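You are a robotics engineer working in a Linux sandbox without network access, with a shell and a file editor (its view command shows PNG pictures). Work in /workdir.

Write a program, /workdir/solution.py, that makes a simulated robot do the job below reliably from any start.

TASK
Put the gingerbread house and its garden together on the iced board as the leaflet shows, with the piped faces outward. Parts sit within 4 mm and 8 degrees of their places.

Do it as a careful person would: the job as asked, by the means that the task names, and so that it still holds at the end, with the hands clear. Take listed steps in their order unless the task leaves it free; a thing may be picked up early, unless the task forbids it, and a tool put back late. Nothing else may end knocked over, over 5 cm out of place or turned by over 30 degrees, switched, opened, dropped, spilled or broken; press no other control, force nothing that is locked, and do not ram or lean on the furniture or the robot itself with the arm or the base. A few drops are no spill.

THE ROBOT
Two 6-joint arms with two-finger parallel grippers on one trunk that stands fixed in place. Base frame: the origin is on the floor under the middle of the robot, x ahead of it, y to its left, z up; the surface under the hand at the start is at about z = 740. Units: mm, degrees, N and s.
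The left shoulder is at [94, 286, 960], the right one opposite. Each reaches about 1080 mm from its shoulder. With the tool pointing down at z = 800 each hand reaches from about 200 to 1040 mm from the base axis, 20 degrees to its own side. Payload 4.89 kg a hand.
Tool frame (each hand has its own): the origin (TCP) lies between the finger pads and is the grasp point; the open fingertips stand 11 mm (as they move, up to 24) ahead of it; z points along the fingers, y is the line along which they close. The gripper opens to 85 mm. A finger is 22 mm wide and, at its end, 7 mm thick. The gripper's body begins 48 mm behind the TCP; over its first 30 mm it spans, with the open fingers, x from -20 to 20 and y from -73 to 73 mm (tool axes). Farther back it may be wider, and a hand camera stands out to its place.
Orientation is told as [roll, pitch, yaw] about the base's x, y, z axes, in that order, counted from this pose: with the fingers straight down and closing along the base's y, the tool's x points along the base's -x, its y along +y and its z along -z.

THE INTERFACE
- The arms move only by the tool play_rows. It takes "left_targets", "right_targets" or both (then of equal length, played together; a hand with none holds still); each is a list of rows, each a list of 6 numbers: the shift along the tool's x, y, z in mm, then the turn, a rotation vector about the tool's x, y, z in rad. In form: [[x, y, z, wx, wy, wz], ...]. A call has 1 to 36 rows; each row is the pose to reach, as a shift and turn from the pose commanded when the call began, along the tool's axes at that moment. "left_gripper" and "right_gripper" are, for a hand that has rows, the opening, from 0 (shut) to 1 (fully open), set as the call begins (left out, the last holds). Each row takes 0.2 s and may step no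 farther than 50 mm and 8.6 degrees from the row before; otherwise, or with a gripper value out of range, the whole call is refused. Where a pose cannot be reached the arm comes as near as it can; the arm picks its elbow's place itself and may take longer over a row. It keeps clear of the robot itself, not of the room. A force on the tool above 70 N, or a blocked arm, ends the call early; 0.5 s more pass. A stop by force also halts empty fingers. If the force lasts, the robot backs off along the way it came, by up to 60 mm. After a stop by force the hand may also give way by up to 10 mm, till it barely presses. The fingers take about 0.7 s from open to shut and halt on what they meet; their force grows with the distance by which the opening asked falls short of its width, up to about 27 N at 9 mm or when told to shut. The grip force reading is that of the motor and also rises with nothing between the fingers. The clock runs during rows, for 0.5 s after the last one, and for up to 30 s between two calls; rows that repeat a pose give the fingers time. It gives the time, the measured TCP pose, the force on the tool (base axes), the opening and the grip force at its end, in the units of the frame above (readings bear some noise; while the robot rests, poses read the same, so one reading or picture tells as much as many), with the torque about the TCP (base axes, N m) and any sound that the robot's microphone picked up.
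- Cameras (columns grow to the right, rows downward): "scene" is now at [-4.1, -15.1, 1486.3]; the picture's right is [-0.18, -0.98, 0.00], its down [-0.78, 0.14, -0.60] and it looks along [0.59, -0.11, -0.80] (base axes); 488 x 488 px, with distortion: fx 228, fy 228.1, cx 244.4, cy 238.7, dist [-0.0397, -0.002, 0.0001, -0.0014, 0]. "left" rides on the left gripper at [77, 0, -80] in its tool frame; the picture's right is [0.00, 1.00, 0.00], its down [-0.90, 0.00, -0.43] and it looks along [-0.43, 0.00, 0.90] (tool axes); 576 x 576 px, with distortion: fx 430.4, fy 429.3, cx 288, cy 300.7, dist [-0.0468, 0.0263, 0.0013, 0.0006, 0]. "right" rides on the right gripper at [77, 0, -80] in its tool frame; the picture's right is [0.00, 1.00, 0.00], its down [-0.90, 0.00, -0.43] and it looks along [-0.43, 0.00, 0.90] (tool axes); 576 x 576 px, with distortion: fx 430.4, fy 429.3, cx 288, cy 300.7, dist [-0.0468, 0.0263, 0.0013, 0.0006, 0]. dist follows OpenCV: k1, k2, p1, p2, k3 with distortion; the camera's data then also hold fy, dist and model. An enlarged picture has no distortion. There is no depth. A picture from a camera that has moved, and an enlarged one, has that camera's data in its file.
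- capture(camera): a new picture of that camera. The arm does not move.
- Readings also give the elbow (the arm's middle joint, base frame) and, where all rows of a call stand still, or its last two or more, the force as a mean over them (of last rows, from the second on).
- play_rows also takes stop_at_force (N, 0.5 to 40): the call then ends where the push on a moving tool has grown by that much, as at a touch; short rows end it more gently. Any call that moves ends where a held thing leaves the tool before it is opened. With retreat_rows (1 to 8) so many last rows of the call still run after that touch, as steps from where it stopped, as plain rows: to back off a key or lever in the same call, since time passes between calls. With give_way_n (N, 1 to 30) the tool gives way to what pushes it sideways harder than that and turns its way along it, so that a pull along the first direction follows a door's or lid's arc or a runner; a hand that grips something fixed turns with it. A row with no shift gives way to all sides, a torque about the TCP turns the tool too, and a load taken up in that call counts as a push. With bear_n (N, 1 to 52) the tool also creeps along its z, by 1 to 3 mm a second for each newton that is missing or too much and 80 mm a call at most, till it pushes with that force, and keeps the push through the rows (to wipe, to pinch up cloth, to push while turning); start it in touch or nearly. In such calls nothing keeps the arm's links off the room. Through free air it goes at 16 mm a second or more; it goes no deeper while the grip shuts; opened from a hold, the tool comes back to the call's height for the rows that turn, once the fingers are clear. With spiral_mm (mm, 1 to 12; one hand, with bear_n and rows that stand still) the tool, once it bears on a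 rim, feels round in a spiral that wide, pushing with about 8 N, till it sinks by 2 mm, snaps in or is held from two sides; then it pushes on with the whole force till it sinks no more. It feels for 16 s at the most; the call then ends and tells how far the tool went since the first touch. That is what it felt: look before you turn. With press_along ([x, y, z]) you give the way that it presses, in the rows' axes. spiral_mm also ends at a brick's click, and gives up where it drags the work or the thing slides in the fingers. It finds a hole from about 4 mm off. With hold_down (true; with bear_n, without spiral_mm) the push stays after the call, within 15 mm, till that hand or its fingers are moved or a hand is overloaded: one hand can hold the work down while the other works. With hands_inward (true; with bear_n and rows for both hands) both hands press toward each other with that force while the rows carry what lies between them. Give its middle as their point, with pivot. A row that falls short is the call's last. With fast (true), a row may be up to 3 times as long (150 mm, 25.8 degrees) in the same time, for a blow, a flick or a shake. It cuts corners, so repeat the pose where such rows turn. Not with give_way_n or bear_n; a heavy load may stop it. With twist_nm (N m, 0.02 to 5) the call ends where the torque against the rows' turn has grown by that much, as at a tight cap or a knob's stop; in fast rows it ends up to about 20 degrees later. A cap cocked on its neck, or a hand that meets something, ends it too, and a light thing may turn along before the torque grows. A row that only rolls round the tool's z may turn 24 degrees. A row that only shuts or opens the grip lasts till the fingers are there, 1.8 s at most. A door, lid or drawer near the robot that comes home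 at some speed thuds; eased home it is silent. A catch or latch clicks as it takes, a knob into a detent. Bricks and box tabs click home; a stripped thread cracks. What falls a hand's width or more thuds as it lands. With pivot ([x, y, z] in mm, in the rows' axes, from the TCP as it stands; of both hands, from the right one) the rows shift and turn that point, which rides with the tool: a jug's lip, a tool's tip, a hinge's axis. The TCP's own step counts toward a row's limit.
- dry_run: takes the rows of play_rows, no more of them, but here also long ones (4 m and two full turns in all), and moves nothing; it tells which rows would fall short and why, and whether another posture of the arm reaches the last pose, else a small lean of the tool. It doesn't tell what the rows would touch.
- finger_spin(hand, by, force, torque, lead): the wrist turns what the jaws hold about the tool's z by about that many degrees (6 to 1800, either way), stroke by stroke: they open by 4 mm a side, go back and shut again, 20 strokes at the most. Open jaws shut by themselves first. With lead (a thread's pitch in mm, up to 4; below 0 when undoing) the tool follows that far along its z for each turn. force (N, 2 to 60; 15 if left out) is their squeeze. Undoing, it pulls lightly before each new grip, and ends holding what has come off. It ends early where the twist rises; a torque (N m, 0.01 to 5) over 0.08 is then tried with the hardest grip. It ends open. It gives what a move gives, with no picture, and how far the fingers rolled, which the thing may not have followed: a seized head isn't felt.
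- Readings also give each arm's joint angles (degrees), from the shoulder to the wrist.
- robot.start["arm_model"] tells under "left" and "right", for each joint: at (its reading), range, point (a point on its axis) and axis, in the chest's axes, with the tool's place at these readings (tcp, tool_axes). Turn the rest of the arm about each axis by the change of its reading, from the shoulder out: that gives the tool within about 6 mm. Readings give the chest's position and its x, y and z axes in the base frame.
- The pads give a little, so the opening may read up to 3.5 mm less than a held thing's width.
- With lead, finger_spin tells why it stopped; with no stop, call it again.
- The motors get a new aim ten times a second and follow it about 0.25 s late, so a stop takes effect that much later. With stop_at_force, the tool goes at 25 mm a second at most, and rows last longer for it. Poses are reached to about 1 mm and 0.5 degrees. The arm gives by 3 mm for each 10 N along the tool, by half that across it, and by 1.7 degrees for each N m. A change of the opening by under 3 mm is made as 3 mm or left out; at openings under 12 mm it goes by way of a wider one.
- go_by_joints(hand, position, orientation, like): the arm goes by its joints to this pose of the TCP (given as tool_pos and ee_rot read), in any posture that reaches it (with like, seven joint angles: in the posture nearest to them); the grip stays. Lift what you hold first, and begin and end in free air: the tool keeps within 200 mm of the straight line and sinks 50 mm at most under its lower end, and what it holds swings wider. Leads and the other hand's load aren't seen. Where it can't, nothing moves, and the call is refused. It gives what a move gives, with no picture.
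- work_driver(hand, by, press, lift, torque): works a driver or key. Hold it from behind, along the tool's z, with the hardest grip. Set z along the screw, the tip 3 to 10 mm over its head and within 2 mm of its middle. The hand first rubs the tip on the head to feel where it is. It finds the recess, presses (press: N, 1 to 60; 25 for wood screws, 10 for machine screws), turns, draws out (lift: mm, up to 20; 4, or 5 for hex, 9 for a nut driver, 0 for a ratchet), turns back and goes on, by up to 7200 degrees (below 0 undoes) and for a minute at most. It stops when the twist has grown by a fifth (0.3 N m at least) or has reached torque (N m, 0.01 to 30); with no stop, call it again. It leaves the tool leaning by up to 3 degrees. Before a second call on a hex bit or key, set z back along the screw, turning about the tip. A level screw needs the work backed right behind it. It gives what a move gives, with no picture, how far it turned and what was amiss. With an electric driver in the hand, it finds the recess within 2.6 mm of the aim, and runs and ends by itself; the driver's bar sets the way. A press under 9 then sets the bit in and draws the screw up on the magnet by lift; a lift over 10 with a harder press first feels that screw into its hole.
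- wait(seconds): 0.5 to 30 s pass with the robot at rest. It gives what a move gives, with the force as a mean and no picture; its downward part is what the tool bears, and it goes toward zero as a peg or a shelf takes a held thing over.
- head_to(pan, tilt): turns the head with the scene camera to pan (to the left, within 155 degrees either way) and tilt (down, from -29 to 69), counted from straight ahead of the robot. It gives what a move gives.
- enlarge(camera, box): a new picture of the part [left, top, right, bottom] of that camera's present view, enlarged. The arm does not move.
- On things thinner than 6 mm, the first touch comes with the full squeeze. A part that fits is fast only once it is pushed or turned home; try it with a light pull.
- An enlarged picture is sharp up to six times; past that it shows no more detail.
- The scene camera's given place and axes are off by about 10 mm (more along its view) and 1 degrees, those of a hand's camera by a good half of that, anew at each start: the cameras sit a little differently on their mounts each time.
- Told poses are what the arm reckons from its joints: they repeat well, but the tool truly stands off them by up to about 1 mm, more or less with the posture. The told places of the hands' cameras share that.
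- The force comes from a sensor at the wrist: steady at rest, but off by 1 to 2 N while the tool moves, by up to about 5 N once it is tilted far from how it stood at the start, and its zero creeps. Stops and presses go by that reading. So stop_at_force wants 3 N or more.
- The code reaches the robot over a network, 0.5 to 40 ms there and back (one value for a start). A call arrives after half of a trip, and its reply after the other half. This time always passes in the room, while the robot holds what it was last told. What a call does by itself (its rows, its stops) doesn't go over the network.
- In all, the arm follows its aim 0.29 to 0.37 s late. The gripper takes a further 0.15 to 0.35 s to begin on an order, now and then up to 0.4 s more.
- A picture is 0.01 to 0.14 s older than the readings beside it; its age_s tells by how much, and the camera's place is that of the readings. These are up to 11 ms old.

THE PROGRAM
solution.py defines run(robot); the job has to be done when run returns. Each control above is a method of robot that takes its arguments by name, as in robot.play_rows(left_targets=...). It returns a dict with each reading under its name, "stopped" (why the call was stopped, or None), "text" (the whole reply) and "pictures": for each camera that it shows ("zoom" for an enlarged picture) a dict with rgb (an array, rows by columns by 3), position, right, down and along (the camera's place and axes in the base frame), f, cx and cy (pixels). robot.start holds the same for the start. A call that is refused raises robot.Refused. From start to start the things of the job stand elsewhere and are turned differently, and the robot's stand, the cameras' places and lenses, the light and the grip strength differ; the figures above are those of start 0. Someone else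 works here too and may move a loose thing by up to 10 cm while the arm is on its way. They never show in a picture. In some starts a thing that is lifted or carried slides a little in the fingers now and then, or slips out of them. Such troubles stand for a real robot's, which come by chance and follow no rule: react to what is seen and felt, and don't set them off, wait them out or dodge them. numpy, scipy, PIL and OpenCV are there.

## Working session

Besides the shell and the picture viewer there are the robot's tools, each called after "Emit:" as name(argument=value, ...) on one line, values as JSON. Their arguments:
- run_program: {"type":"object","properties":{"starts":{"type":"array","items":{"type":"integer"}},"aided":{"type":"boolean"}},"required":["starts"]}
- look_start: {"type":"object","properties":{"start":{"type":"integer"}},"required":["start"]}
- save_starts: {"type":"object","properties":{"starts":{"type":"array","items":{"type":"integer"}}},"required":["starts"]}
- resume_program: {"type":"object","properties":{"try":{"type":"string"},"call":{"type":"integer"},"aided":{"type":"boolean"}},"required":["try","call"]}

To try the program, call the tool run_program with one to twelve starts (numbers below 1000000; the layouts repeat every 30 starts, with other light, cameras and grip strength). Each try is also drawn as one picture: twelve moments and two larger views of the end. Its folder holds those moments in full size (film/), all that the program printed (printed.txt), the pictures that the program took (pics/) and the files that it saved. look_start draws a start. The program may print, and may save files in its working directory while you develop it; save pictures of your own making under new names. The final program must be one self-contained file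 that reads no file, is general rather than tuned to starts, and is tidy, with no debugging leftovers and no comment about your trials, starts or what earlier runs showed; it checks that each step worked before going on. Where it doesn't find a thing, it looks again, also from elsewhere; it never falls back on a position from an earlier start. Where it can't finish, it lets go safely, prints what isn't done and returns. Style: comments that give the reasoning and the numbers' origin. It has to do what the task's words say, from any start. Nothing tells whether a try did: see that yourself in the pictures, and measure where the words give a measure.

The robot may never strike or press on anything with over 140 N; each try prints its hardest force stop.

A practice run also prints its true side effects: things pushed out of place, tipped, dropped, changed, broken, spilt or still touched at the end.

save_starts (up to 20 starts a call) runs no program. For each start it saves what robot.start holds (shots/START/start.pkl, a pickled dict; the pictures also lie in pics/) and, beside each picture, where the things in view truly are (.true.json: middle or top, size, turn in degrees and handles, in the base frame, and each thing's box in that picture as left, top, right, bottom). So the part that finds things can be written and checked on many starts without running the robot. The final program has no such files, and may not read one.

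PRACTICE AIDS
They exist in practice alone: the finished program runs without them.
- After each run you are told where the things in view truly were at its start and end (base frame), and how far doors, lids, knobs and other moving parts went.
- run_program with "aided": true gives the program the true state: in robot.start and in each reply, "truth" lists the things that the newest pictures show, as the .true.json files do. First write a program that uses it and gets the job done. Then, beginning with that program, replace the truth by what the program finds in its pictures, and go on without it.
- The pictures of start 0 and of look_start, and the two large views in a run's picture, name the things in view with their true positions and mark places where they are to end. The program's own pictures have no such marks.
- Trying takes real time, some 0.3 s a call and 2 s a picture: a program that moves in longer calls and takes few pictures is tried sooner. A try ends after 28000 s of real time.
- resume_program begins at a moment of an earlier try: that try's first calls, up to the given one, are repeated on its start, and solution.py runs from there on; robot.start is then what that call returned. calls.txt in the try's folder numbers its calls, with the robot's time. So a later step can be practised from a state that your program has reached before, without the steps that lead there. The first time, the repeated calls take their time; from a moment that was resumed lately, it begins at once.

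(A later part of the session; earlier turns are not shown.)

Emit:
run_program(starts=[102,103,104,105,106,107,108,109,110,111,112,113], aided=true)

```text
start 102: the program ran to its end; ended at 1004 s after 635 calls; force stops 0; side effects: none; picture: runs/045_start102/film.png
truly, at the start (base frame, mm): iced cake board middle [775.0, -83.0, 755.0], turned 92.0 degrees; gingerbread wall middle [821.0, -353.0, 785.0], turned 102.0 degrees; door gable middle [704.0, -378.0, 812.0], turned 102.0 degrees; gingerbread roof middle [679.0, 240.0, 797.0], turned 88.0 degrees; gingerbread wall middle [763.0, -366.0, 785.0], turned 102.0 degrees; window gable middle [645.0, -390.0, 812.0], turned 102.0 degrees; gingerbread roof middle [619.0, 242.0, 797.0], turned 88.0 degrees; tall tree biscuit middle [736.0, 168.0, 794.0], turned 88.0 degrees; short tree biscuit middle [742.0, 308.0, 780.0], turned 88.0 degrees; gingerbread fence middle [739.0, 238.0, 768.0], turned 88.0 degrees; red lollipop middle [635.0, 135.0, 754.0], turned 112.0 degrees; yellow lollipop middle [803.0, 344.0, 752.0], turned -120.0 degrees; candy stick middle [854.0, 233.0, 765.0], turned 88.0 degrees; leaflet middle [474.0, -189.0, 873.0], turned 84.0 degrees; biscuit rack middle [739.0, 238.0, 752.0], turned 88.0 degrees; biscuit rack middle [733.0, -372.0, 751.0], turned 102.0 degrees
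truly, at the end (base frame, mm): iced cake board middle [775.0, -83.0, 755.0], turned 92.0 degrees; gingerbread wall middle [743.0, -45.0, 791.0], turned -178.0 degrees; door gable middle [784.0, -84.0, 818.0], turned 92.0 degrees; gingerbread roof middle [743.0, -49.0, 850.0], turned -178.0 degrees; gingerbread wall middle [745.0, -125.0, 791.0], turned 2.0 degrees; window gable middle [704.0, -86.0, 818.0], turned -88.0 degrees; gingerbread roof middle [746.0, -121.0, 850.0], turned 2.0 degrees; tall tree biscuit middle [827.0, -180.0, 800.0], turned 92.0 degrees; short tree biscuit middle [822.0, 16.0, 786.0], turned 92.0 degrees; gingerbread fence middle [857.0, -81.0, 774.0], turned 92.0 degrees; red lollipop middle [854.0, -134.0, 786.0], turned 47.0 degrees; yellow lollipop middle [852.0, -25.0, 786.0], turned -36.0 degrees; candy stick middle [746.0, -85.0, 887.0], turned -178.0 degrees
Trying again, as the left hand has no clear way.
The house and its garden are together.

start 103: the program ran to its end; ended at 1045 s after 635 calls; force stops 0; side effects: none; picture: runs/045_start103/film.png
truly, at the start (base frame, mm): iced cake board middle [798.0, -238.0, 755.0], turned -4.0 degrees; gingerbread wall middle [951.0, -515.0, 785.0], turned 77.0 degrees; door gable middle [834.0, -489.0, 812.0], turned 77.0 degrees; gingerbread roof middle [788.0, 43.0, 797.0], turned 96.0 degrees; gingerbread wall middle [893.0, -502.0, 785.0], turned 77.0 degrees; window gable middle [776.0, -475.0, 812.0], turned 77.0 degrees; gingerbread roof middle [729.0, 37.0, 797.0], turned 96.0 degrees; tall tree biscuit middle [855.0, -20.0, 794.0], turned 96.0 degrees; short tree biscuit middle [841.0, 119.0, 780.0], turned 96.0 degrees; gingerbread fence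 middle [848.0, 49.0, 768.0], turned 96.0 degrees; red lollipop middle [993.0, -161.0, 748.0], turned -151.0 degrees; yellow lollipop middle [818.0, 192.0, 748.0], turned -93.0 degrees; candy stick middle [962.0, 61.0, 765.0], turned 96.0 degrees; leaflet middle [502.0, -264.0, 873.0], turned 90.0 degrees
truly, at the end (base frame, mm): iced cake board middle [798.0, -238.0, 755.0], turned -4.0 degrees; gingerbread wall middle [839.0, -211.0, 791.0], turned 86.0 degrees; door gable middle [797.0, -248.0, 818.0], turned -4.0 degrees; gingerbread roof middle [836.0, -210.0, 849.0], turned 86.0 degrees; gingerbread wall middle [760.0, -205.0, 791.0], turned -94.0 degrees; window gable middle [802.0, -168.0, 818.0], turned 176.0 degrees; gingerbread roof middle [763.0, -205.0, 850.0], turned -94.0 degrees; tall tree biscuit middle [697.0, -280.0, 800.0], turned -4.0 degrees; short tree biscuit middle [892.0, -294.0, 786.0], turned -4.0 degrees; gingerbread fence middle [792.0, -320.0, 774.0], turned -4.0 degrees; red lollipop middle [740.0, -317.0, 785.0], turned -54.0 degrees; yellow lollipop middle [845.0, -321.0, 786.0], turned -114.0 degrees; candy stick middle [800.0, -207.0, 887.0], turned 86.0 degrees
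The house and its garden are together.

start 104: the program ran to its end; ended at 960 s after 612 calls; force stops 0; side effects: none; picture: runs/045_start104/film.png
truly, at the start (base frame, mm): iced cake board middle [750.0, -109.0, 755.0], turned 91.0 degrees; gingerbread wall middle [925.0, -393.0, 785.0], turned 87.0 degrees; door gable middle [805.0, -388.0, 812.0], turned 87.0 degrees; gingerbread roof middle [689.0, 152.0, 797.0], turned 93.0 degrees; gingerbread wall middle [865.0, -391.0, 785.0], turned 87.0 degrees; window gable middle [745.0, -385.0, 812.0], turned 87.0 degrees; gingerbread roof middle [629.0, 148.0, 797.0], turned 93.0 degrees; tall tree biscuit middle [753.0, 85.0, 794.0], turned 93.0 degrees; short tree biscuit middle [745.0, 225.0, 780.0], turned 93.0 degrees; gingerbread fence middle [749.0, 155.0, 768.0], turned 93.0 degrees; red lollipop middle [893.0, -18.0, 748.0], turned 68.0 degrees; yellow lollipop middle [807.0, 327.0, 748.0], turned -21.0 degrees; candy stick middle [864.0, 161.0, 765.0], turned 93.0 degrees; leaflet middle [466.0, -23.0, 873.0], turned 89.0 degrees; biscuit rack middle [749.0, 155.0, 752.0], turned 93.0 degrees; biscuit rack middle [835.0, -389.0, 751.0], turned 87.0 degrees
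truly, at the end (base frame, mm): iced cake board middle [750.0, -109.0, 755.0], turned 91.0 degrees; gingerbread wall middle [720.0, -70.0, 791.0], turned -179.0 degrees; door gable middle [759.0, -110.0, 818.0], turned 90.0 degrees; gingerbread roof middle [720.0, -74.0, 850.0], turned -180.0 degrees; gingerbread wall middle [720.0, -150.0, 791.0], turned 1.0 degrees; window gable middle [680.0, -111.0, 818.0], turned -90.0 degrees; gingerbread roof middle [722.0, -147.0, 850.0], turned 0.0 degrees; tall tree biscuit middle [801.0, -207.0, 800.0], turned 90.0 degrees; short tree biscuit middle [800.0, -11.0, 786.0], turned 91.0 degrees; gingerbread fence middle [833.0, -108.0, 774.0], turned 91.0 degrees; red lollipop middle [830.0, -162.0, 786.0], turned -158.0 degrees; yellow lollipop middle [830.0, -55.0, 786.0], turned 7.0 degrees; candy stick middle [722.0, -111.0, 887.0], turned -180.0 degrees
The house and its garden are together.

start 105: the program ran to its end; ended at 954 s after 601 calls; force stops 0; side effects: none; picture: runs/045_start105/film.png
truly, at the start (base frame, mm): iced cake board middle [757.0, -214.0, 755.0], turned 86.0 degrees; gingerbread wall middle [859.0, -532.0, 785.0], turned 69.0 degrees; door gable middle [747.0, -489.0, 812.0], turned 69.0 degrees; gingerbread roof middle [693.0, 82.0, 797.0], turned 95.0 degrees; gingerbread wall middle [803.0, -510.0, 785.0], turned 69.0 degrees; window gable middle [691.0, -467.0, 812.0], turned 69.0 degrees; gingerbread roof middle [633.0, 77.0, 797.0], turned 95.0 degrees; tall tree biscuit middle [759.0, 18.0, 794.0], turned 95.0 degrees; short tree biscuit middle [746.0, 157.0, 780.0], turned 95.0 degrees; gingerbread fence middle [752.0, 88.0, 768.0], turned 95.0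 degrees; red lollipop middle [793.0, 154.0, 758.0], turned 108.0 degrees; yellow lollipop middle [615.0, -51.0, 748.0], turned 1.0 degrees; candy stick middle [867.0, 98.0, 765.0], turned 95.0 degrees; leaflet middle [441.0, -278.0, 873.0], turned 87.0 degrees; biscuit rack middle [752.0, 88.0, 752.0], turned 95.0 degrees
truly, at the end (base frame, mm): iced cake board middle [757.0, -214.0, 755.0], turned 86.0 degrees; gingerbread wall middle [729.0, -173.0, 791.0], turned 176.0 degrees; door gable middle [767.0, -216.0, 818.0], turned 86.0 degrees; gingerbread roof middle [730.0, -177.0, 850.0], turned 176.0 degrees; gingerbread wall middle [724.0, -252.0, 791.0], turned -4.0 degrees; window gable middle [686.0, -210.0, 818.0], turned -94.0 degrees; gingerbread roof middle [725.0, -249.0, 850.0], turned -4.0 degrees; tall tree biscuit middle [800.0, -315.0, 800.0], turned 86.0 degrees; short tree biscuit middle [813.0, -120.0, 786.0], turned 87.0 degrees; gingerbread fence middle [839.0, -220.0, 774.0], turned 87.0 degrees; red lollipop middle [833.0, -273.0, 786.0], turned -124.0 degrees; yellow lollipop middle [840.0, -166.0, 786.0], turned -174.0 degrees; candy stick middle [726.0, -213.0, 887.0], turned 176.0 degrees
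The house and its garden are together.

start 106: the program ran to its end; ended at 998 s after 630 calls; force stops 0; side effects: none; picture: runs/045_start106/film.png
truly, at the start (base frame, mm): iced cake board middle [764.0, -181.0, 755.0], turned 92.0 degrees; gingerbread wall middle [850.0, -420.0, 785.0], turned 112.0 degrees; door gable middle [739.0, -465.0, 812.0], turned 112.0 degrees; gingerbread roof middle [725.0, 81.0, 797.0], turned 98.0 degrees; gingerbread wall middle [795.0, -442.0, 785.0], turned 112.0 degrees; window gable middle [683.0, -487.0, 812.0], turned 112.0 degrees; gingerbread roof middle [665.0, 72.0, 797.0], turned 98.0 degrees; tall tree biscuit middle [794.0, 20.0, 794.0], turned 98.0 degrees; short tree biscuit middle [774.0, 159.0, 780.0], turned 98.0 degrees; gingerbread fence middle [784.0, 89.0, 768.0], turned 98.0 degrees; red lollipop middle [946.0, -97.0, 748.0], turned -161.0 degrees; yellow lollipop middle [759.0, -9.0, 754.0], turned 1.0 degrees; candy stick middle [898.0, 106.0, 765.0], turned 98.0 degrees; leaflet middle [478.0, -150.0, 873.0], turned 97.0 degrees; biscuit rack middle [784.0, 89.0, 752.0], turned 98.0 degrees; biscuit rack middle [767.0, -453.0, 751.0], turned 112.0 degrees
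truly, at the end (base frame, mm): iced cake board middle [764.0, -181.0, 755.0], turned 92.0 degrees; gingerbread wall middle [733.0, -143.0, 791.0], turned -178.0 degrees; door gable middle [775.0, -182.0, 818.0], turned 92.0 degrees; gingerbread roof middle [733.0, -147.0, 849.0], turned -178.0 degrees; gingerbread wall middle [736.0, -223.0, 791.0], turned 2.0 degrees; window gable middle [694.0, -185.0, 818.0], turned -88.0 degrees; gingerbread roof middle [736.0, -219.0, 849.0], turned 2.0 degrees; tall tree biscuit middle [818.0, -277.0, 800.0], turned 92.0 degrees; short tree biscuit middle [811.0, -82.0, 786.0], turned 92.0 degrees; gingerbread fence middle [846.0, -178.0, 774.0], turned 92.0 degrees; red lollipop middle [846.0, -232.0, 786.0], turned -141.0 degrees; yellow lollipop middle [842.0, -125.0, 786.0], turned -8.0 degrees; candy stick middle [734.0, -183.0, 887.0], turned -178.0 degrees
Trying again, as the red lollipop has slid in the fingers.
The house and its garden are together.

start 107: the program ran to its end; ended at 1186 s after 713 calls; force stops 0; side effects: none; picture: runs/045_start107/film.png
truly, at the start (base frame, mm): iced cake board middle [809.0, -134.0, 755.0], turned 88.0 degrees; gingerbread wall middle [893.0, -393.0, 785.0], turned 85.0 degrees; door gable middle [774.0, -383.0, 812.0], turned 85.0 degrees; gingerbread roof middle [713.0, 164.0, 797.0], turned 98.0 degrees; gingerbread wall middle [834.0, -388.0, 785.0], turned 85.0 degrees; window gable middle [714.0, -378.0, 812.0], turned 85.0 degrees; gingerbread roof middle [654.0, 156.0, 797.0], turned 98.0 degrees; tall tree biscuit middle [782.0, 102.0, 794.0], turned 98.0 degrees; short tree biscuit middle [763.0, 241.0, 780.0], turned 98.0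 degrees; gingerbread fence middle [772.0, 172.0, 768.0], turned 98.0 degrees; red lollipop middle [912.0, 195.0, 753.0], turned 100.0 degrees; yellow lollipop middle [937.0, 87.0, 748.0], turned 178.0 degrees; candy stick middle [886.0, 187.0, 765.0], turned 98.0 degrees; leaflet middle [443.0, -74.0, 873.0], turned 81.0 degrees; biscuit rack middle [772.0, 172.0, 752.0], turned 98.0 degrees; biscuit rack middle [804.0, -386.0, 751.0], turned 85.0 degrees
truly, at the end (base frame, mm): iced cake board middle [809.0, -134.0, 755.0], turned 88.0 degrees; gingerbread wall middle [780.0, -94.0, 791.0], turned 178.0 degrees; door gable middle [819.0, -136.0, 818.0], turned 88.0 degrees; gingerbread roof middle [782.0, -99.0, 849.0], turned 178.0 degrees; gingerbread wall middle [777.0, -174.0, 791.0], turned -2.0 degrees; window gable middle [739.0, -133.0, 818.0], turned -92.0 degrees; gingerbread roof middle [778.0, -171.0, 850.0], turned -2.0 degrees; tall tree biscuit middle [855.0, -235.0, 800.0], turned 87.0 degrees; short tree biscuit middle [863.0, -39.0, 786.0], turned 88.0 degrees; gingerbread fence middle [890.0, -138.0, 774.0], turned 88.0 degrees; red lollipop middle [887.0, -191.0, 786.0], turned 171.0 degrees; yellow lollipop middle [890.0, -87.0, 786.0], turned 38.0 degrees; candy stick middle [779.0, -135.0, 887.0], turned -2.0 degrees
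Trying again, as the red lollipop has slid in the fingers.
Trying again, as the yellow lollipop has slid in the fingers.
The house and its garden are together.

start 108: the program ran to its end; ended at 941 s after 587 calls; force stops 0; side effects: none; picture: runs/045_start108/film.png
truly, at the start (base frame, mm): iced cake board middle [688.0, -168.0, 755.0], turned 80.0 degrees; gingerbread wall middle [818.0, -550.0, 785.0], turned 53.0 degrees; door gable middle [723.0, -477.0, 812.0], turned 53.0 degrees; gingerbread roof middle [658.0, 109.0, 797.0], turned 88.0 degrees; gingerbread wall middle [770.0, -513.0, 785.0], turned 53.0 degrees; window gable middle [675.0, -440.0, 812.0], turned 53.0 degrees; gingerbread roof middle [598.0, 111.0, 797.0], turned 88.0 degrees; tall tree biscuit middle [716.0, 38.0, 794.0], turned 88.0 degrees; short tree biscuit middle [720.0, 178.0, 780.0], turned 88.0 degrees; gingerbread fence middle [718.0, 108.0, 768.0], turned 88.0 degrees; red lollipop middle [862.0, -66.0, 748.0], turned -140.0 degrees; yellow lollipop middle [887.0, 170.0, 750.0], turned 115.0 degrees; candy stick middle [832.0, 104.0, 765.0], turned 88.0 degrees; leaflet middle [406.0, -241.0, 873.0], turned 99.0 degrees; biscuit rack middle [718.0, 108.0, 752.0], turned 88.0 degrees
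truly, at the end (base frame, mm): iced cake board middle [688.0, -168.0, 755.0], turned 80.0 degrees; gingerbread wall middle [667.0, -123.0, 791.0], turned 170.0 degrees; door gable middle [698.0, -170.0, 818.0], turned 80.0 degrees; gingerbread roof middle [666.0, -128.0, 850.0], turned 170.0 degrees; gingerbread wall middle [652.0, -202.0, 791.0], turned -10.0 degrees; window gable middle [620.0, -156.0, 818.0], turned -100.0 degrees; gingerbread roof middle [652.0, -199.0, 850.0], turned -10.0 degrees; tall tree biscuit middle [721.0, -274.0, 800.0], turned 80.0 degrees; short tree biscuit middle [755.0, -81.0, 786.0], turned 80.0 degrees; gingerbread fence middle [769.0, -182.0, 774.0], turned 80.0 degrees; red lollipop middle [760.0, -236.0, 786.0], turned -141.0 degrees; yellow lollipop middle [774.0, -130.0, 786.0], turned 23.0 degrees; candy stick middle [659.0, -163.0, 887.0], turned -10.0 degrees
Trying again, as the red lollipop has slid in the fingers.
The house and its garden are together.

start 109: the program ran to its end; ended at 1114 s after 682 calls; force stops 0; side effects: none; picture: runs/045_start109/film.png
truly, at the start (base frame, mm): iced cake board middle [805.0, -95.0, 755.0], turned 5.0 degrees; gingerbread wall middle [916.0, -371.0, 785.0], turned 119.0 degrees; door gable middle [811.0, -429.0, 812.0], turned 119.0 degrees; gingerbread roof middle [787.0, 153.0, 797.0], turned 85.0 degrees; gingerbread wall middle [864.0, -400.0, 785.0], turned 119.0 degrees; window gable middle [758.0, -458.0, 812.0], turned 119.0 degrees; gingerbread roof middle [728.0, 158.0, 797.0], turned 85.0 degrees; tall tree biscuit middle [841.0, 78.0, 794.0], turned 85.0 degrees; short tree biscuit middle [853.0, 218.0, 780.0], turned 85.0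 degrees; gingerbread fence middle [847.0, 148.0, 768.0], turned 85.0 degrees; red lollipop middle [994.0, -141.0, 748.0], turned -151.0 degrees; yellow lollipop middle [853.0, 315.0, 748.0], turned 76.0 degrees; candy stick middle [962.0, 138.0, 765.0], turned 85.0 degrees; leaflet middle [530.0, -190.0, 873.0], turned 96.0 degrees
truly, at the end (base frame, mm): iced cake board middle [805.0, -95.0, 755.0], turned 5.0 degrees; gingerbread wall middle [842.0, -62.0, 791.0], turned 94.0 degrees; door gable middle [806.0, -106.0, 818.0], turned 5.0 degrees; gingerbread roof middle [839.0, -63.0, 850.0], turned 95.0 degrees; gingerbread wall middle [762.0, -69.0, 791.0], turned -86.0 degrees; window gable middle [799.0, -25.0, 818.0], turned -175.0 degrees; gingerbread roof middle [766.0, -68.0, 850.0], turned -85.0 degrees; tall tree biscuit middle [712.0, -153.0, 800.0], turned 5.0 degrees; short tree biscuit middle [907.0, -136.0, 786.0], turned 5.0 degrees; gingerbread fence middle [812.0, -177.0, 774.0], turned 5.0 degrees; red lollipop middle [761.0, -178.0, 786.0], turned 164.0 degrees; yellow lollipop middle [865.0, -171.0, 786.0], turned 154.0 degrees; candy stick middle [802.0, -65.0, 887.0], turned 95.0 degrees
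Trying again, as the red lollipop isn't where it was let go.
The house and its garden are together.

start 110: the program ran to its end; ended at 992 s after 583 calls; force stops 0; side effects: none; picture: runs/045_start110/film.png
truly, at the start (base frame, mm): iced cake board middle [785.0, -152.0, 755.0], turned 90.0 degrees; gingerbread wall middle [916.0, -476.0, 785.0], turned 84.0 degrees; door gable middle [796.0, -463.0, 812.0], turned 84.0 degrees; gingerbread roof middle [796.0, 114.0, 797.0], turned 90.0 degrees; gingerbread wall middle [856.0, -469.0, 785.0], turned 84.0 degrees; window gable middle [737.0, -457.0, 812.0], turned 84.0 degrees; gingerbread roof middle [736.0, 114.0, 797.0], turned 90.0 degrees; tall tree biscuit middle [856.0, 44.0, 794.0], turned 90.0 degrees; short tree biscuit middle [855.0, 184.0, 780.0], turned 90.0 degrees; gingerbread fence middle [856.0, 114.0, 768.0], turned 90.0 degrees; red lollipop middle [964.0, -146.0, 748.0], turned 156.0 degrees; yellow lollipop middle [775.0, 274.0, 748.0], turned 20.0 degrees; candy stick middle [971.0, 115.0, 765.0], turned 90.0 degrees; leaflet middle [513.0, -91.0, 873.0], turned 97.0 degrees; biscuit rack middle [856.0, 114.0, 752.0], turned 90.0 degrees; biscuit rack middle [826.0, -466.0, 751.0], turned 84.0 degrees
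truly, at the end (base frame, mm): iced cake board middle [785.0, -152.0, 755.0], turned 90.0 degrees; gingerbread wall middle [756.0, -112.0, 791.0], turned -180.0 degrees; door gable middle [797.0, -152.0, 818.0], turned 90.0 degrees; gingerbread roof middle [756.0, -116.0, 850.0], turned -180.0 degrees; gingerbread wall middle [757.0, -192.0, 791.0], turned 0.0 degrees; window gable middle [716.0, -153.0, 818.0], turned -90.0 degrees; gingerbread roof middle [757.0, -189.0, 850.0], turned 0.0 degrees; tall tree biscuit middle [836.0, -250.0, 800.0], turned 89.0 degrees; short tree biscuit middle [835.0, -54.0, 786.0], turned 91.0 degrees; gingerbread fence middle [867.0, -151.0, 774.0], turned 91.0 degrees; red lollipop middle [866.0, -204.0, 786.0], turned 174.0 degrees; yellow lollipop middle [865.0, -98.0, 786.0], turned 9.0 degrees; candy stick middle [757.0, -152.0, 887.0], turned -180.0 degrees
The house and its garden are together.

start 111: the program ran to its end; ended at 1072 s after 656 calls; force stops 0; side effects: none; picture: runs/045_start111/film.png
truly, at the start (base frame, mm): iced cake board middle [815.0, -54.0, 755.0], turned 89.0 degrees; gingerbread wall middle [931.0, -326.0, 785.0], turned 85.0 degrees; door gable middle [811.0, -315.0, 812.0], turned 85.0 degrees; gingerbread roof middle [760.0, 215.0, 797.0], turned 90.0 degrees; gingerbread wall middle [871.0, -320.0, 785.0], turned 85.0 degrees; window gable middle [752.0, -309.0, 812.0], turned 85.0 degrees; gingerbread roof middle [700.0, 215.0, 797.0], turned 90.0 degrees; tall tree biscuit middle [820.0, 145.0, 794.0], turned 90.0 degrees; short tree biscuit middle [820.0, 285.0, 780.0], turned 90.0 degrees; gingerbread fence middle [820.0, 215.0, 768.0], turned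 90.0 degrees; red lollipop middle [840.0, 345.0, 748.0], turned 136.0 degrees; yellow lollipop middle [1012.0, 297.0, 746.0], turned -107.0 degrees; candy stick middle [935.0, 215.0, 765.0], turned 90.0 degrees; leaflet middle [516.0, 19.0, 873.0], turned 96.0 degrees; biscuit rack middle [820.0, 215.0, 752.0], turned 90.0 degrees
truly, at the end (base frame, mm): iced cake board middle [815.0, -54.0, 755.0], turned 89.0 degrees; gingerbread wall middle [786.0, -14.0, 791.0], turned 179.0 degrees; door gable middle [825.0, -56.0, 818.0], turned 89.0 degrees; gingerbread roof middle [787.0, -19.0, 849.0], turned 179.0 degrees; gingerbread wall middle [784.0, -94.0, 791.0], turned -1.0 degrees; window gable middle [744.0, -54.0, 818.0], turned -91.0 degrees; gingerbread roof middle [785.0, -91.0, 849.0], turned -1.0 degrees; tall tree biscuit middle [862.0, -153.0, 800.0], turned 88.0 degrees; short tree biscuit middle [867.0, 42.0, 786.0], turned 88.0 degrees; gingerbread fence middle [897.0, -56.0, 774.0], turned 89.0 degrees; red lollipop middle [894.0, -109.0, 786.0], turned -169.0 degrees; yellow lollipop middle [897.0, -4.0, 786.0], turned -81.0 degrees; candy stick middle [786.0, -55.0, 887.0], turned 179.0 degrees
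The house and its garden are together.

start 112: the program ran to its end; ended at 938 s after 595 calls; force stops 0; side effects: none; picture: runs/045_start112/film.png
truly, at the start (base frame, mm): iced cake board middle [811.0, -244.0, 755.0], turned -90.0 degrees; gingerbread wall middle [905.0, -502.0, 785.0], turned 90.0 degrees; door gable middle [785.0, -503.0, 812.0], turned 90.0 degrees; gingerbread roof middle [764.0, 81.0, 797.0], turned 101.0 degrees; gingerbread wall middle [845.0, -502.0, 785.0], turned 90.0 degrees; window gable middle [725.0, -503.0, 812.0], turned 90.0 degrees; gingerbread roof middle [705.0, 70.0, 797.0], turned 101.0 degrees; tall tree biscuit middle [836.0, 23.0, 794.0], turned 101.0 degrees; short tree biscuit middle [810.0, 161.0, 780.0], turned 101.0 degrees; gingerbread fence middle [823.0, 92.0, 768.0], turned 101.0 degrees; red lollipop middle [1022.0, 124.0, 742.0], turned -81.0 degrees; yellow lollipop middle [665.0, 60.0, 748.0], turned 24.0 degrees; candy stick middle [936.0, 113.0, 765.0], turned 101.0 degrees; leaflet middle [519.0, -202.0, 873.0], turned 89.0 degrees; biscuit rack middle [815.0, -502.0, 751.0], turned 90.0 degrees
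truly, at the end (base frame, mm): iced cake board middle [811.0, -244.0, 755.0], turned -90.0 degrees; gingerbread wall middle [841.0, -283.0, 791.0], turned 0.0 degrees; door gable middle [799.0, -243.0, 818.0], turned -90.0 degrees; gingerbread roof middle [839.0, -279.0, 849.0], turned 0.0 degrees; gingerbread wall middle [840.0, -203.0, 791.0], turned -179.0 degrees; window gable middle [881.0, -243.0, 818.0], turned 90.0 degrees; gingerbread roof middle [841.0, -207.0, 849.0], turned 180.0 degrees; tall tree biscuit middle [760.0, -146.0, 800.0], turned -91.0 degrees; short tree biscuit middle [761.0, -342.0, 786.0], turned -90.0 degrees; gingerbread fence middle [729.0, -244.0, 774.0], turned -90.0 degrees; red lollipop middle [732.0, -194.0, 786.0], turned 67.0 degrees; yellow lollipop middle [734.0, -298.0, 786.0], turned -169.0 degrees; candy stick middle [839.0, -243.0, 887.0], turned 180.0 degrees
Trying again, as the red lollipop has slid in the fingers.
The house and its garden are together.

start 113: the program ran to its end; ended at 797 s after 497 calls; force stops 0; side effects: none; picture: runs/045_start113/film.png
truly, at the start (base frame, mm): iced cake board middle [785.0, -214.0, 755.0], turned 78.0 degrees; gingerbread wall middle [930.0, -501.0, 785.0], turned 99.0 degrees; door gable middle [811.0, -520.0, 812.0], turned 99.0 degrees; gingerbread roof middle [756.0, 81.0, 797.0], turned 89.0 degrees; gingerbread wall middle [871.0, -511.0, 785.0], turned 99.0 degrees; window gable middle [752.0, -530.0, 812.0], turned 99.0 degrees; gingerbread roof middle [696.0, 82.0, 797.0], turned 89.0 degrees; tall tree biscuit middle [815.0, 10.0, 794.0], turned 89.0 degrees; short tree biscuit middle [817.0, 150.0, 780.0], turned 89.0 degrees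; gingerbread fence middle [816.0, 80.0, 768.0], turned 89.0 degrees; red lollipop middle [629.0, 60.0, 748.0], turned -92.0 degrees; candy stick middle [931.0, 78.0, 765.0], turned 89.0 degrees; leaflet middle [537.0, -233.0, 873.0], turned 92.0 degrees
truly, at the end (base frame, mm): iced cake board middle [785.0, -214.0, 755.0], turned 78.0 degrees; gingerbread wall middle [764.0, -169.0, 791.0], turned 168.0 degrees; door gable middle [795.0, -216.0, 818.0], turned 78.0 degrees; gingerbread roof middle [764.0, -173.0, 850.0], turned 168.0 degrees; gingerbread wall middle [748.0, -247.0, 791.0], turned -12.0 degrees; window gable middle [717.0, -200.0, 818.0], turned -102.0 degrees; gingerbread roof middle [748.0, -244.0, 850.0], turned -12.0 degrees; tall tree biscuit middle [814.0, -320.0, 800.0], turned 78.0 degrees; short tree biscuit middle [854.0, -127.0, 786.0], turned 78.0 degrees; gingerbread fence middle [866.0, -230.0, 774.0], turned 78.0 degrees; red lollipop middle [630.0, 60.0, 748.0], turned -92.0 degrees; yellow lollipop middle [865.0, 11.0, 758.0], turned -108.0 degrees; candy stick middle [756.0, -209.0, 887.0], turned 168.0 degrees
Trying again, as the right hand has no clear way.
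Trying again, as the right hand has no clear way.
Trying again, as the right hand has no clear way.
Trying again, as the right hand has no clear way.
Trying again, as the right hand has no clear way.
Trying again, as the right hand has no clear way.
Trying again, as the right hand has no clear way.
Trying again, as the right hand has no clear way.
Trying again, as the right hand has no clear way.
Trying again, as the right hand has no clear way.
Trying again, as the right hand has no clear way.
Trying again, as the right hand has no clear way.
Stopped, as the red lollipop can't be brought to its place.
Not in place: red lollipop, yellow lollipop.
```

```bash
cd /workdir && ls && wc -l src/*.py && cat sh.sh && ls runs 2>/dev/null | tail -20
```

```text
boardfit.py
build.py
cal0.pkl
cal0.py
cal1.pkl
cal1.py
cal2.py
cal3.pkl
cal3.py
cal3_14_12.pkl
cal3_15_14.pkl
cal3_16_12.pkl
cal3_16_15.pkl
cal4.py
cal5.py
dev.py
diag.py
drops.py
e1.py
ed.py
exp1.py
exp10.py
exp1b.py
exp2.py
exp3.py
exp4.py
exp5.py
exp6.py
exp7.py
exp8.py
exp9.py
found0.pkl
found1.pkl
geofit.py
h1.pkl
h2.pkl
hooks.py
leaf.py
lib0.py
log.txt
mont.py
o1.txt
o2.txt
pics
planall.py
planf.py
rect.py
runs
sh.sh
shots
smoke.py
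sol_033.py
solution.py
src
src_v1
src_v2
src_v3
src_v4
src_v5
src_v6
src_v7
start0
t.py
tab.py
tb.py
te.py
te2.py
tf.py
th.py
th2.py
tl.py
tn.py
tp.py
tr.py
tt.py
tw.py
v1.py
vf.py
vm.py
   168 src/a_geom.py
   203 src/b_model.py
   180 src/c_vision.py
   157 src/d_arm.py
   396 src/e_plan.py
   278 src/f_find.py
    95 src/g_robot.py
   281 src/h_cell.py
   330 src/i_job.py
  2088 total
#!/bin/bash
# sh.sh RUN FROMPATTERN : compact log
awk -v p="$2" '$0~p{f=1} f' runs/*$1/log.txt | sed 's/the force on the tool changed by as much as was asked.*/touch/; s/; the commanded.*//; s/stopped in //; s/ lollipop//g; s/  */ /g; s/\[ /[/g; s/-0\. /0 /g; s/\. / /g; s/\.\]/]/g' | grep -v -E "^ mounts|^peer|^ idle|^ width|fit [0-9]+ \[[0-9, ]*\] max|fit [0-9]+ \[[0-9, ]*\] (house rack|garden rack|leaflet|board)" | sed -E 's/^ fit ([0-9]+) \[([0-9]+)[^]]*\]/ f\1 s\2/; s/ max [0-9.]+//; s/^ board.*(red \[)/ \1/' | cut -c1-${3:-150}
044_start2
044_start3
044_start4
044_start5
044_start6
044_start7
044_start8
044_start9
045_start102
045_start103
045_start104
045_start105
045_start106
045_start107
045_start108
045_start109
045_start110
045_start111
045_start112
045_start113
```

```bash
cd /workdir && cat src/g_robot.py
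```

```text
# ------------------------------------------------------------------ controls


class Mishap(Exception):
    """A step didn't go as planned."""


class Lost(Mishap):
    """A thing isn't where it was thought to be."""


def polyline(corners, step):
    """Poses from the first corner through the others, at most `step` mm and 4 degrees apart."""
    poses = []
    for start, end in zip(corners, corners[1:]):
        distance, angle = gap(start, end)
        count, whole = int(max(distance / step, angle / 4)) + 1, to_step(inv(start) @ end)
        poses += [start @ from_step(whole * (i + 1) / count) for i in range(count)]
    return poses


class Arms:
    """The robot's controls, in poses of the base frame."""

    def __init__(self, robot):
        self.robot = robot
        self.read(robot.start)
        self.lenses = {camera: Shot(camera, picture) for camera, picture in robot.start["pictures"].items()}
        self.cameras = {hand: inv(self.tools[hand]) @ self.lenses[hand].told for hand in HANDS}

    def read(self, reply):
        self.reading = reply
        self.tools = {hand: frame(Rotation.from_euler("xyz", reply[hand + "_ee_rot"], degrees=True).as_matrix() @ DOWN,
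                                  reply[hand + "_tool_pos"]) for hand in HANDS}
        return reply["stopped"]

    def width(self, hand):
        return self.reading[hand + "_gripper_width"]

    def squeeze(self, hand):
        return self.reading[hand + "_grip_force"]

    def play(self, hand, poses, **options):
        """Pass through poses and rest at the last. Returns why the robot stopped short, if it did."""
        poses = [*poses, poses[-1]]
        for first in range(0, len(poses), 24):  # 24 rows of 7 degrees stay under half a turn
            rows = [to_step(inv(self.tools[hand]) @ pose).tolist() for pose in poses[first:first + 24]]
            if self.read(self.robot.play_rows(**{hand + "_targets": rows}, **options)):
                return self.reading["stopped"]
        return None

    def line(self, hand, goal, step=12.0, **options):
        return self.play(hand, polyline([self.tools[hand], goal], step), **options)

    @staticmethod
    def must(stopped):
        if stopped:
            raise Mishap(f"the arm stopped: {stopped}")

    def settle(self, hand, goal):
        """Go to a pose and take out what the joints' play leaves over."""
        for _ in range(3):
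            stopped = self.line(hand, goal)
            distance, angle = gap(self.tools[hand], goal)
            if stopped or distance + 1.5 * angle < 0.55:  # a degree counts as it does 85 mm from the TCP
                return stopped
        return None

    def feel_in(self, hand):
        """Bear down lightly and feel round for the slot."""
        self.read(self.robot.play_rows(**{hand + "_targets": [[0.0] * 6] * 5}, bear_n=5, spiral_mm=3,
                                       press_along=(-self.tools[hand][2, :3]).tolist()))

    def jaws(self, hand, opening):
        """Move the jaws. They may start late, so wait until they are there or stand still."""
        self.read(self.robot.play_rows(**{hand + "_targets": [[0.0] * 6] * 3, hand + "_gripper": opening / 85}))
        before = np.inf
        while abs(self.width(hand) - opening) > 1.2 and abs(self.width(hand) - before) > 0.5:
            before = self.width(hand)
            self.wait(0.5)

    def wait(self, seconds):
        self.read(self.robot.wait(seconds=seconds))

    def shoot(self, camera, box=None):
        reply = self.robot.enlarge(camera=camera, box=box) if box else self.robot.capture(camera=camera)
        shot = Shot(camera, reply["pictures"]["zoom" if box else camera])
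        if camera in HANDS:  # the camera's place is told more finely than the tool's
            self.tools[camera] = shot.told @ inv(self.cameras[camera])
        shot.tools = dict(self.tools)
        shot.limbs = [body for hand in HANDS
                      for body in (gripper(min(round(self.width(hand)), 85), hand), arm_at(hand, self.tools[hand]))]
        return shot
```

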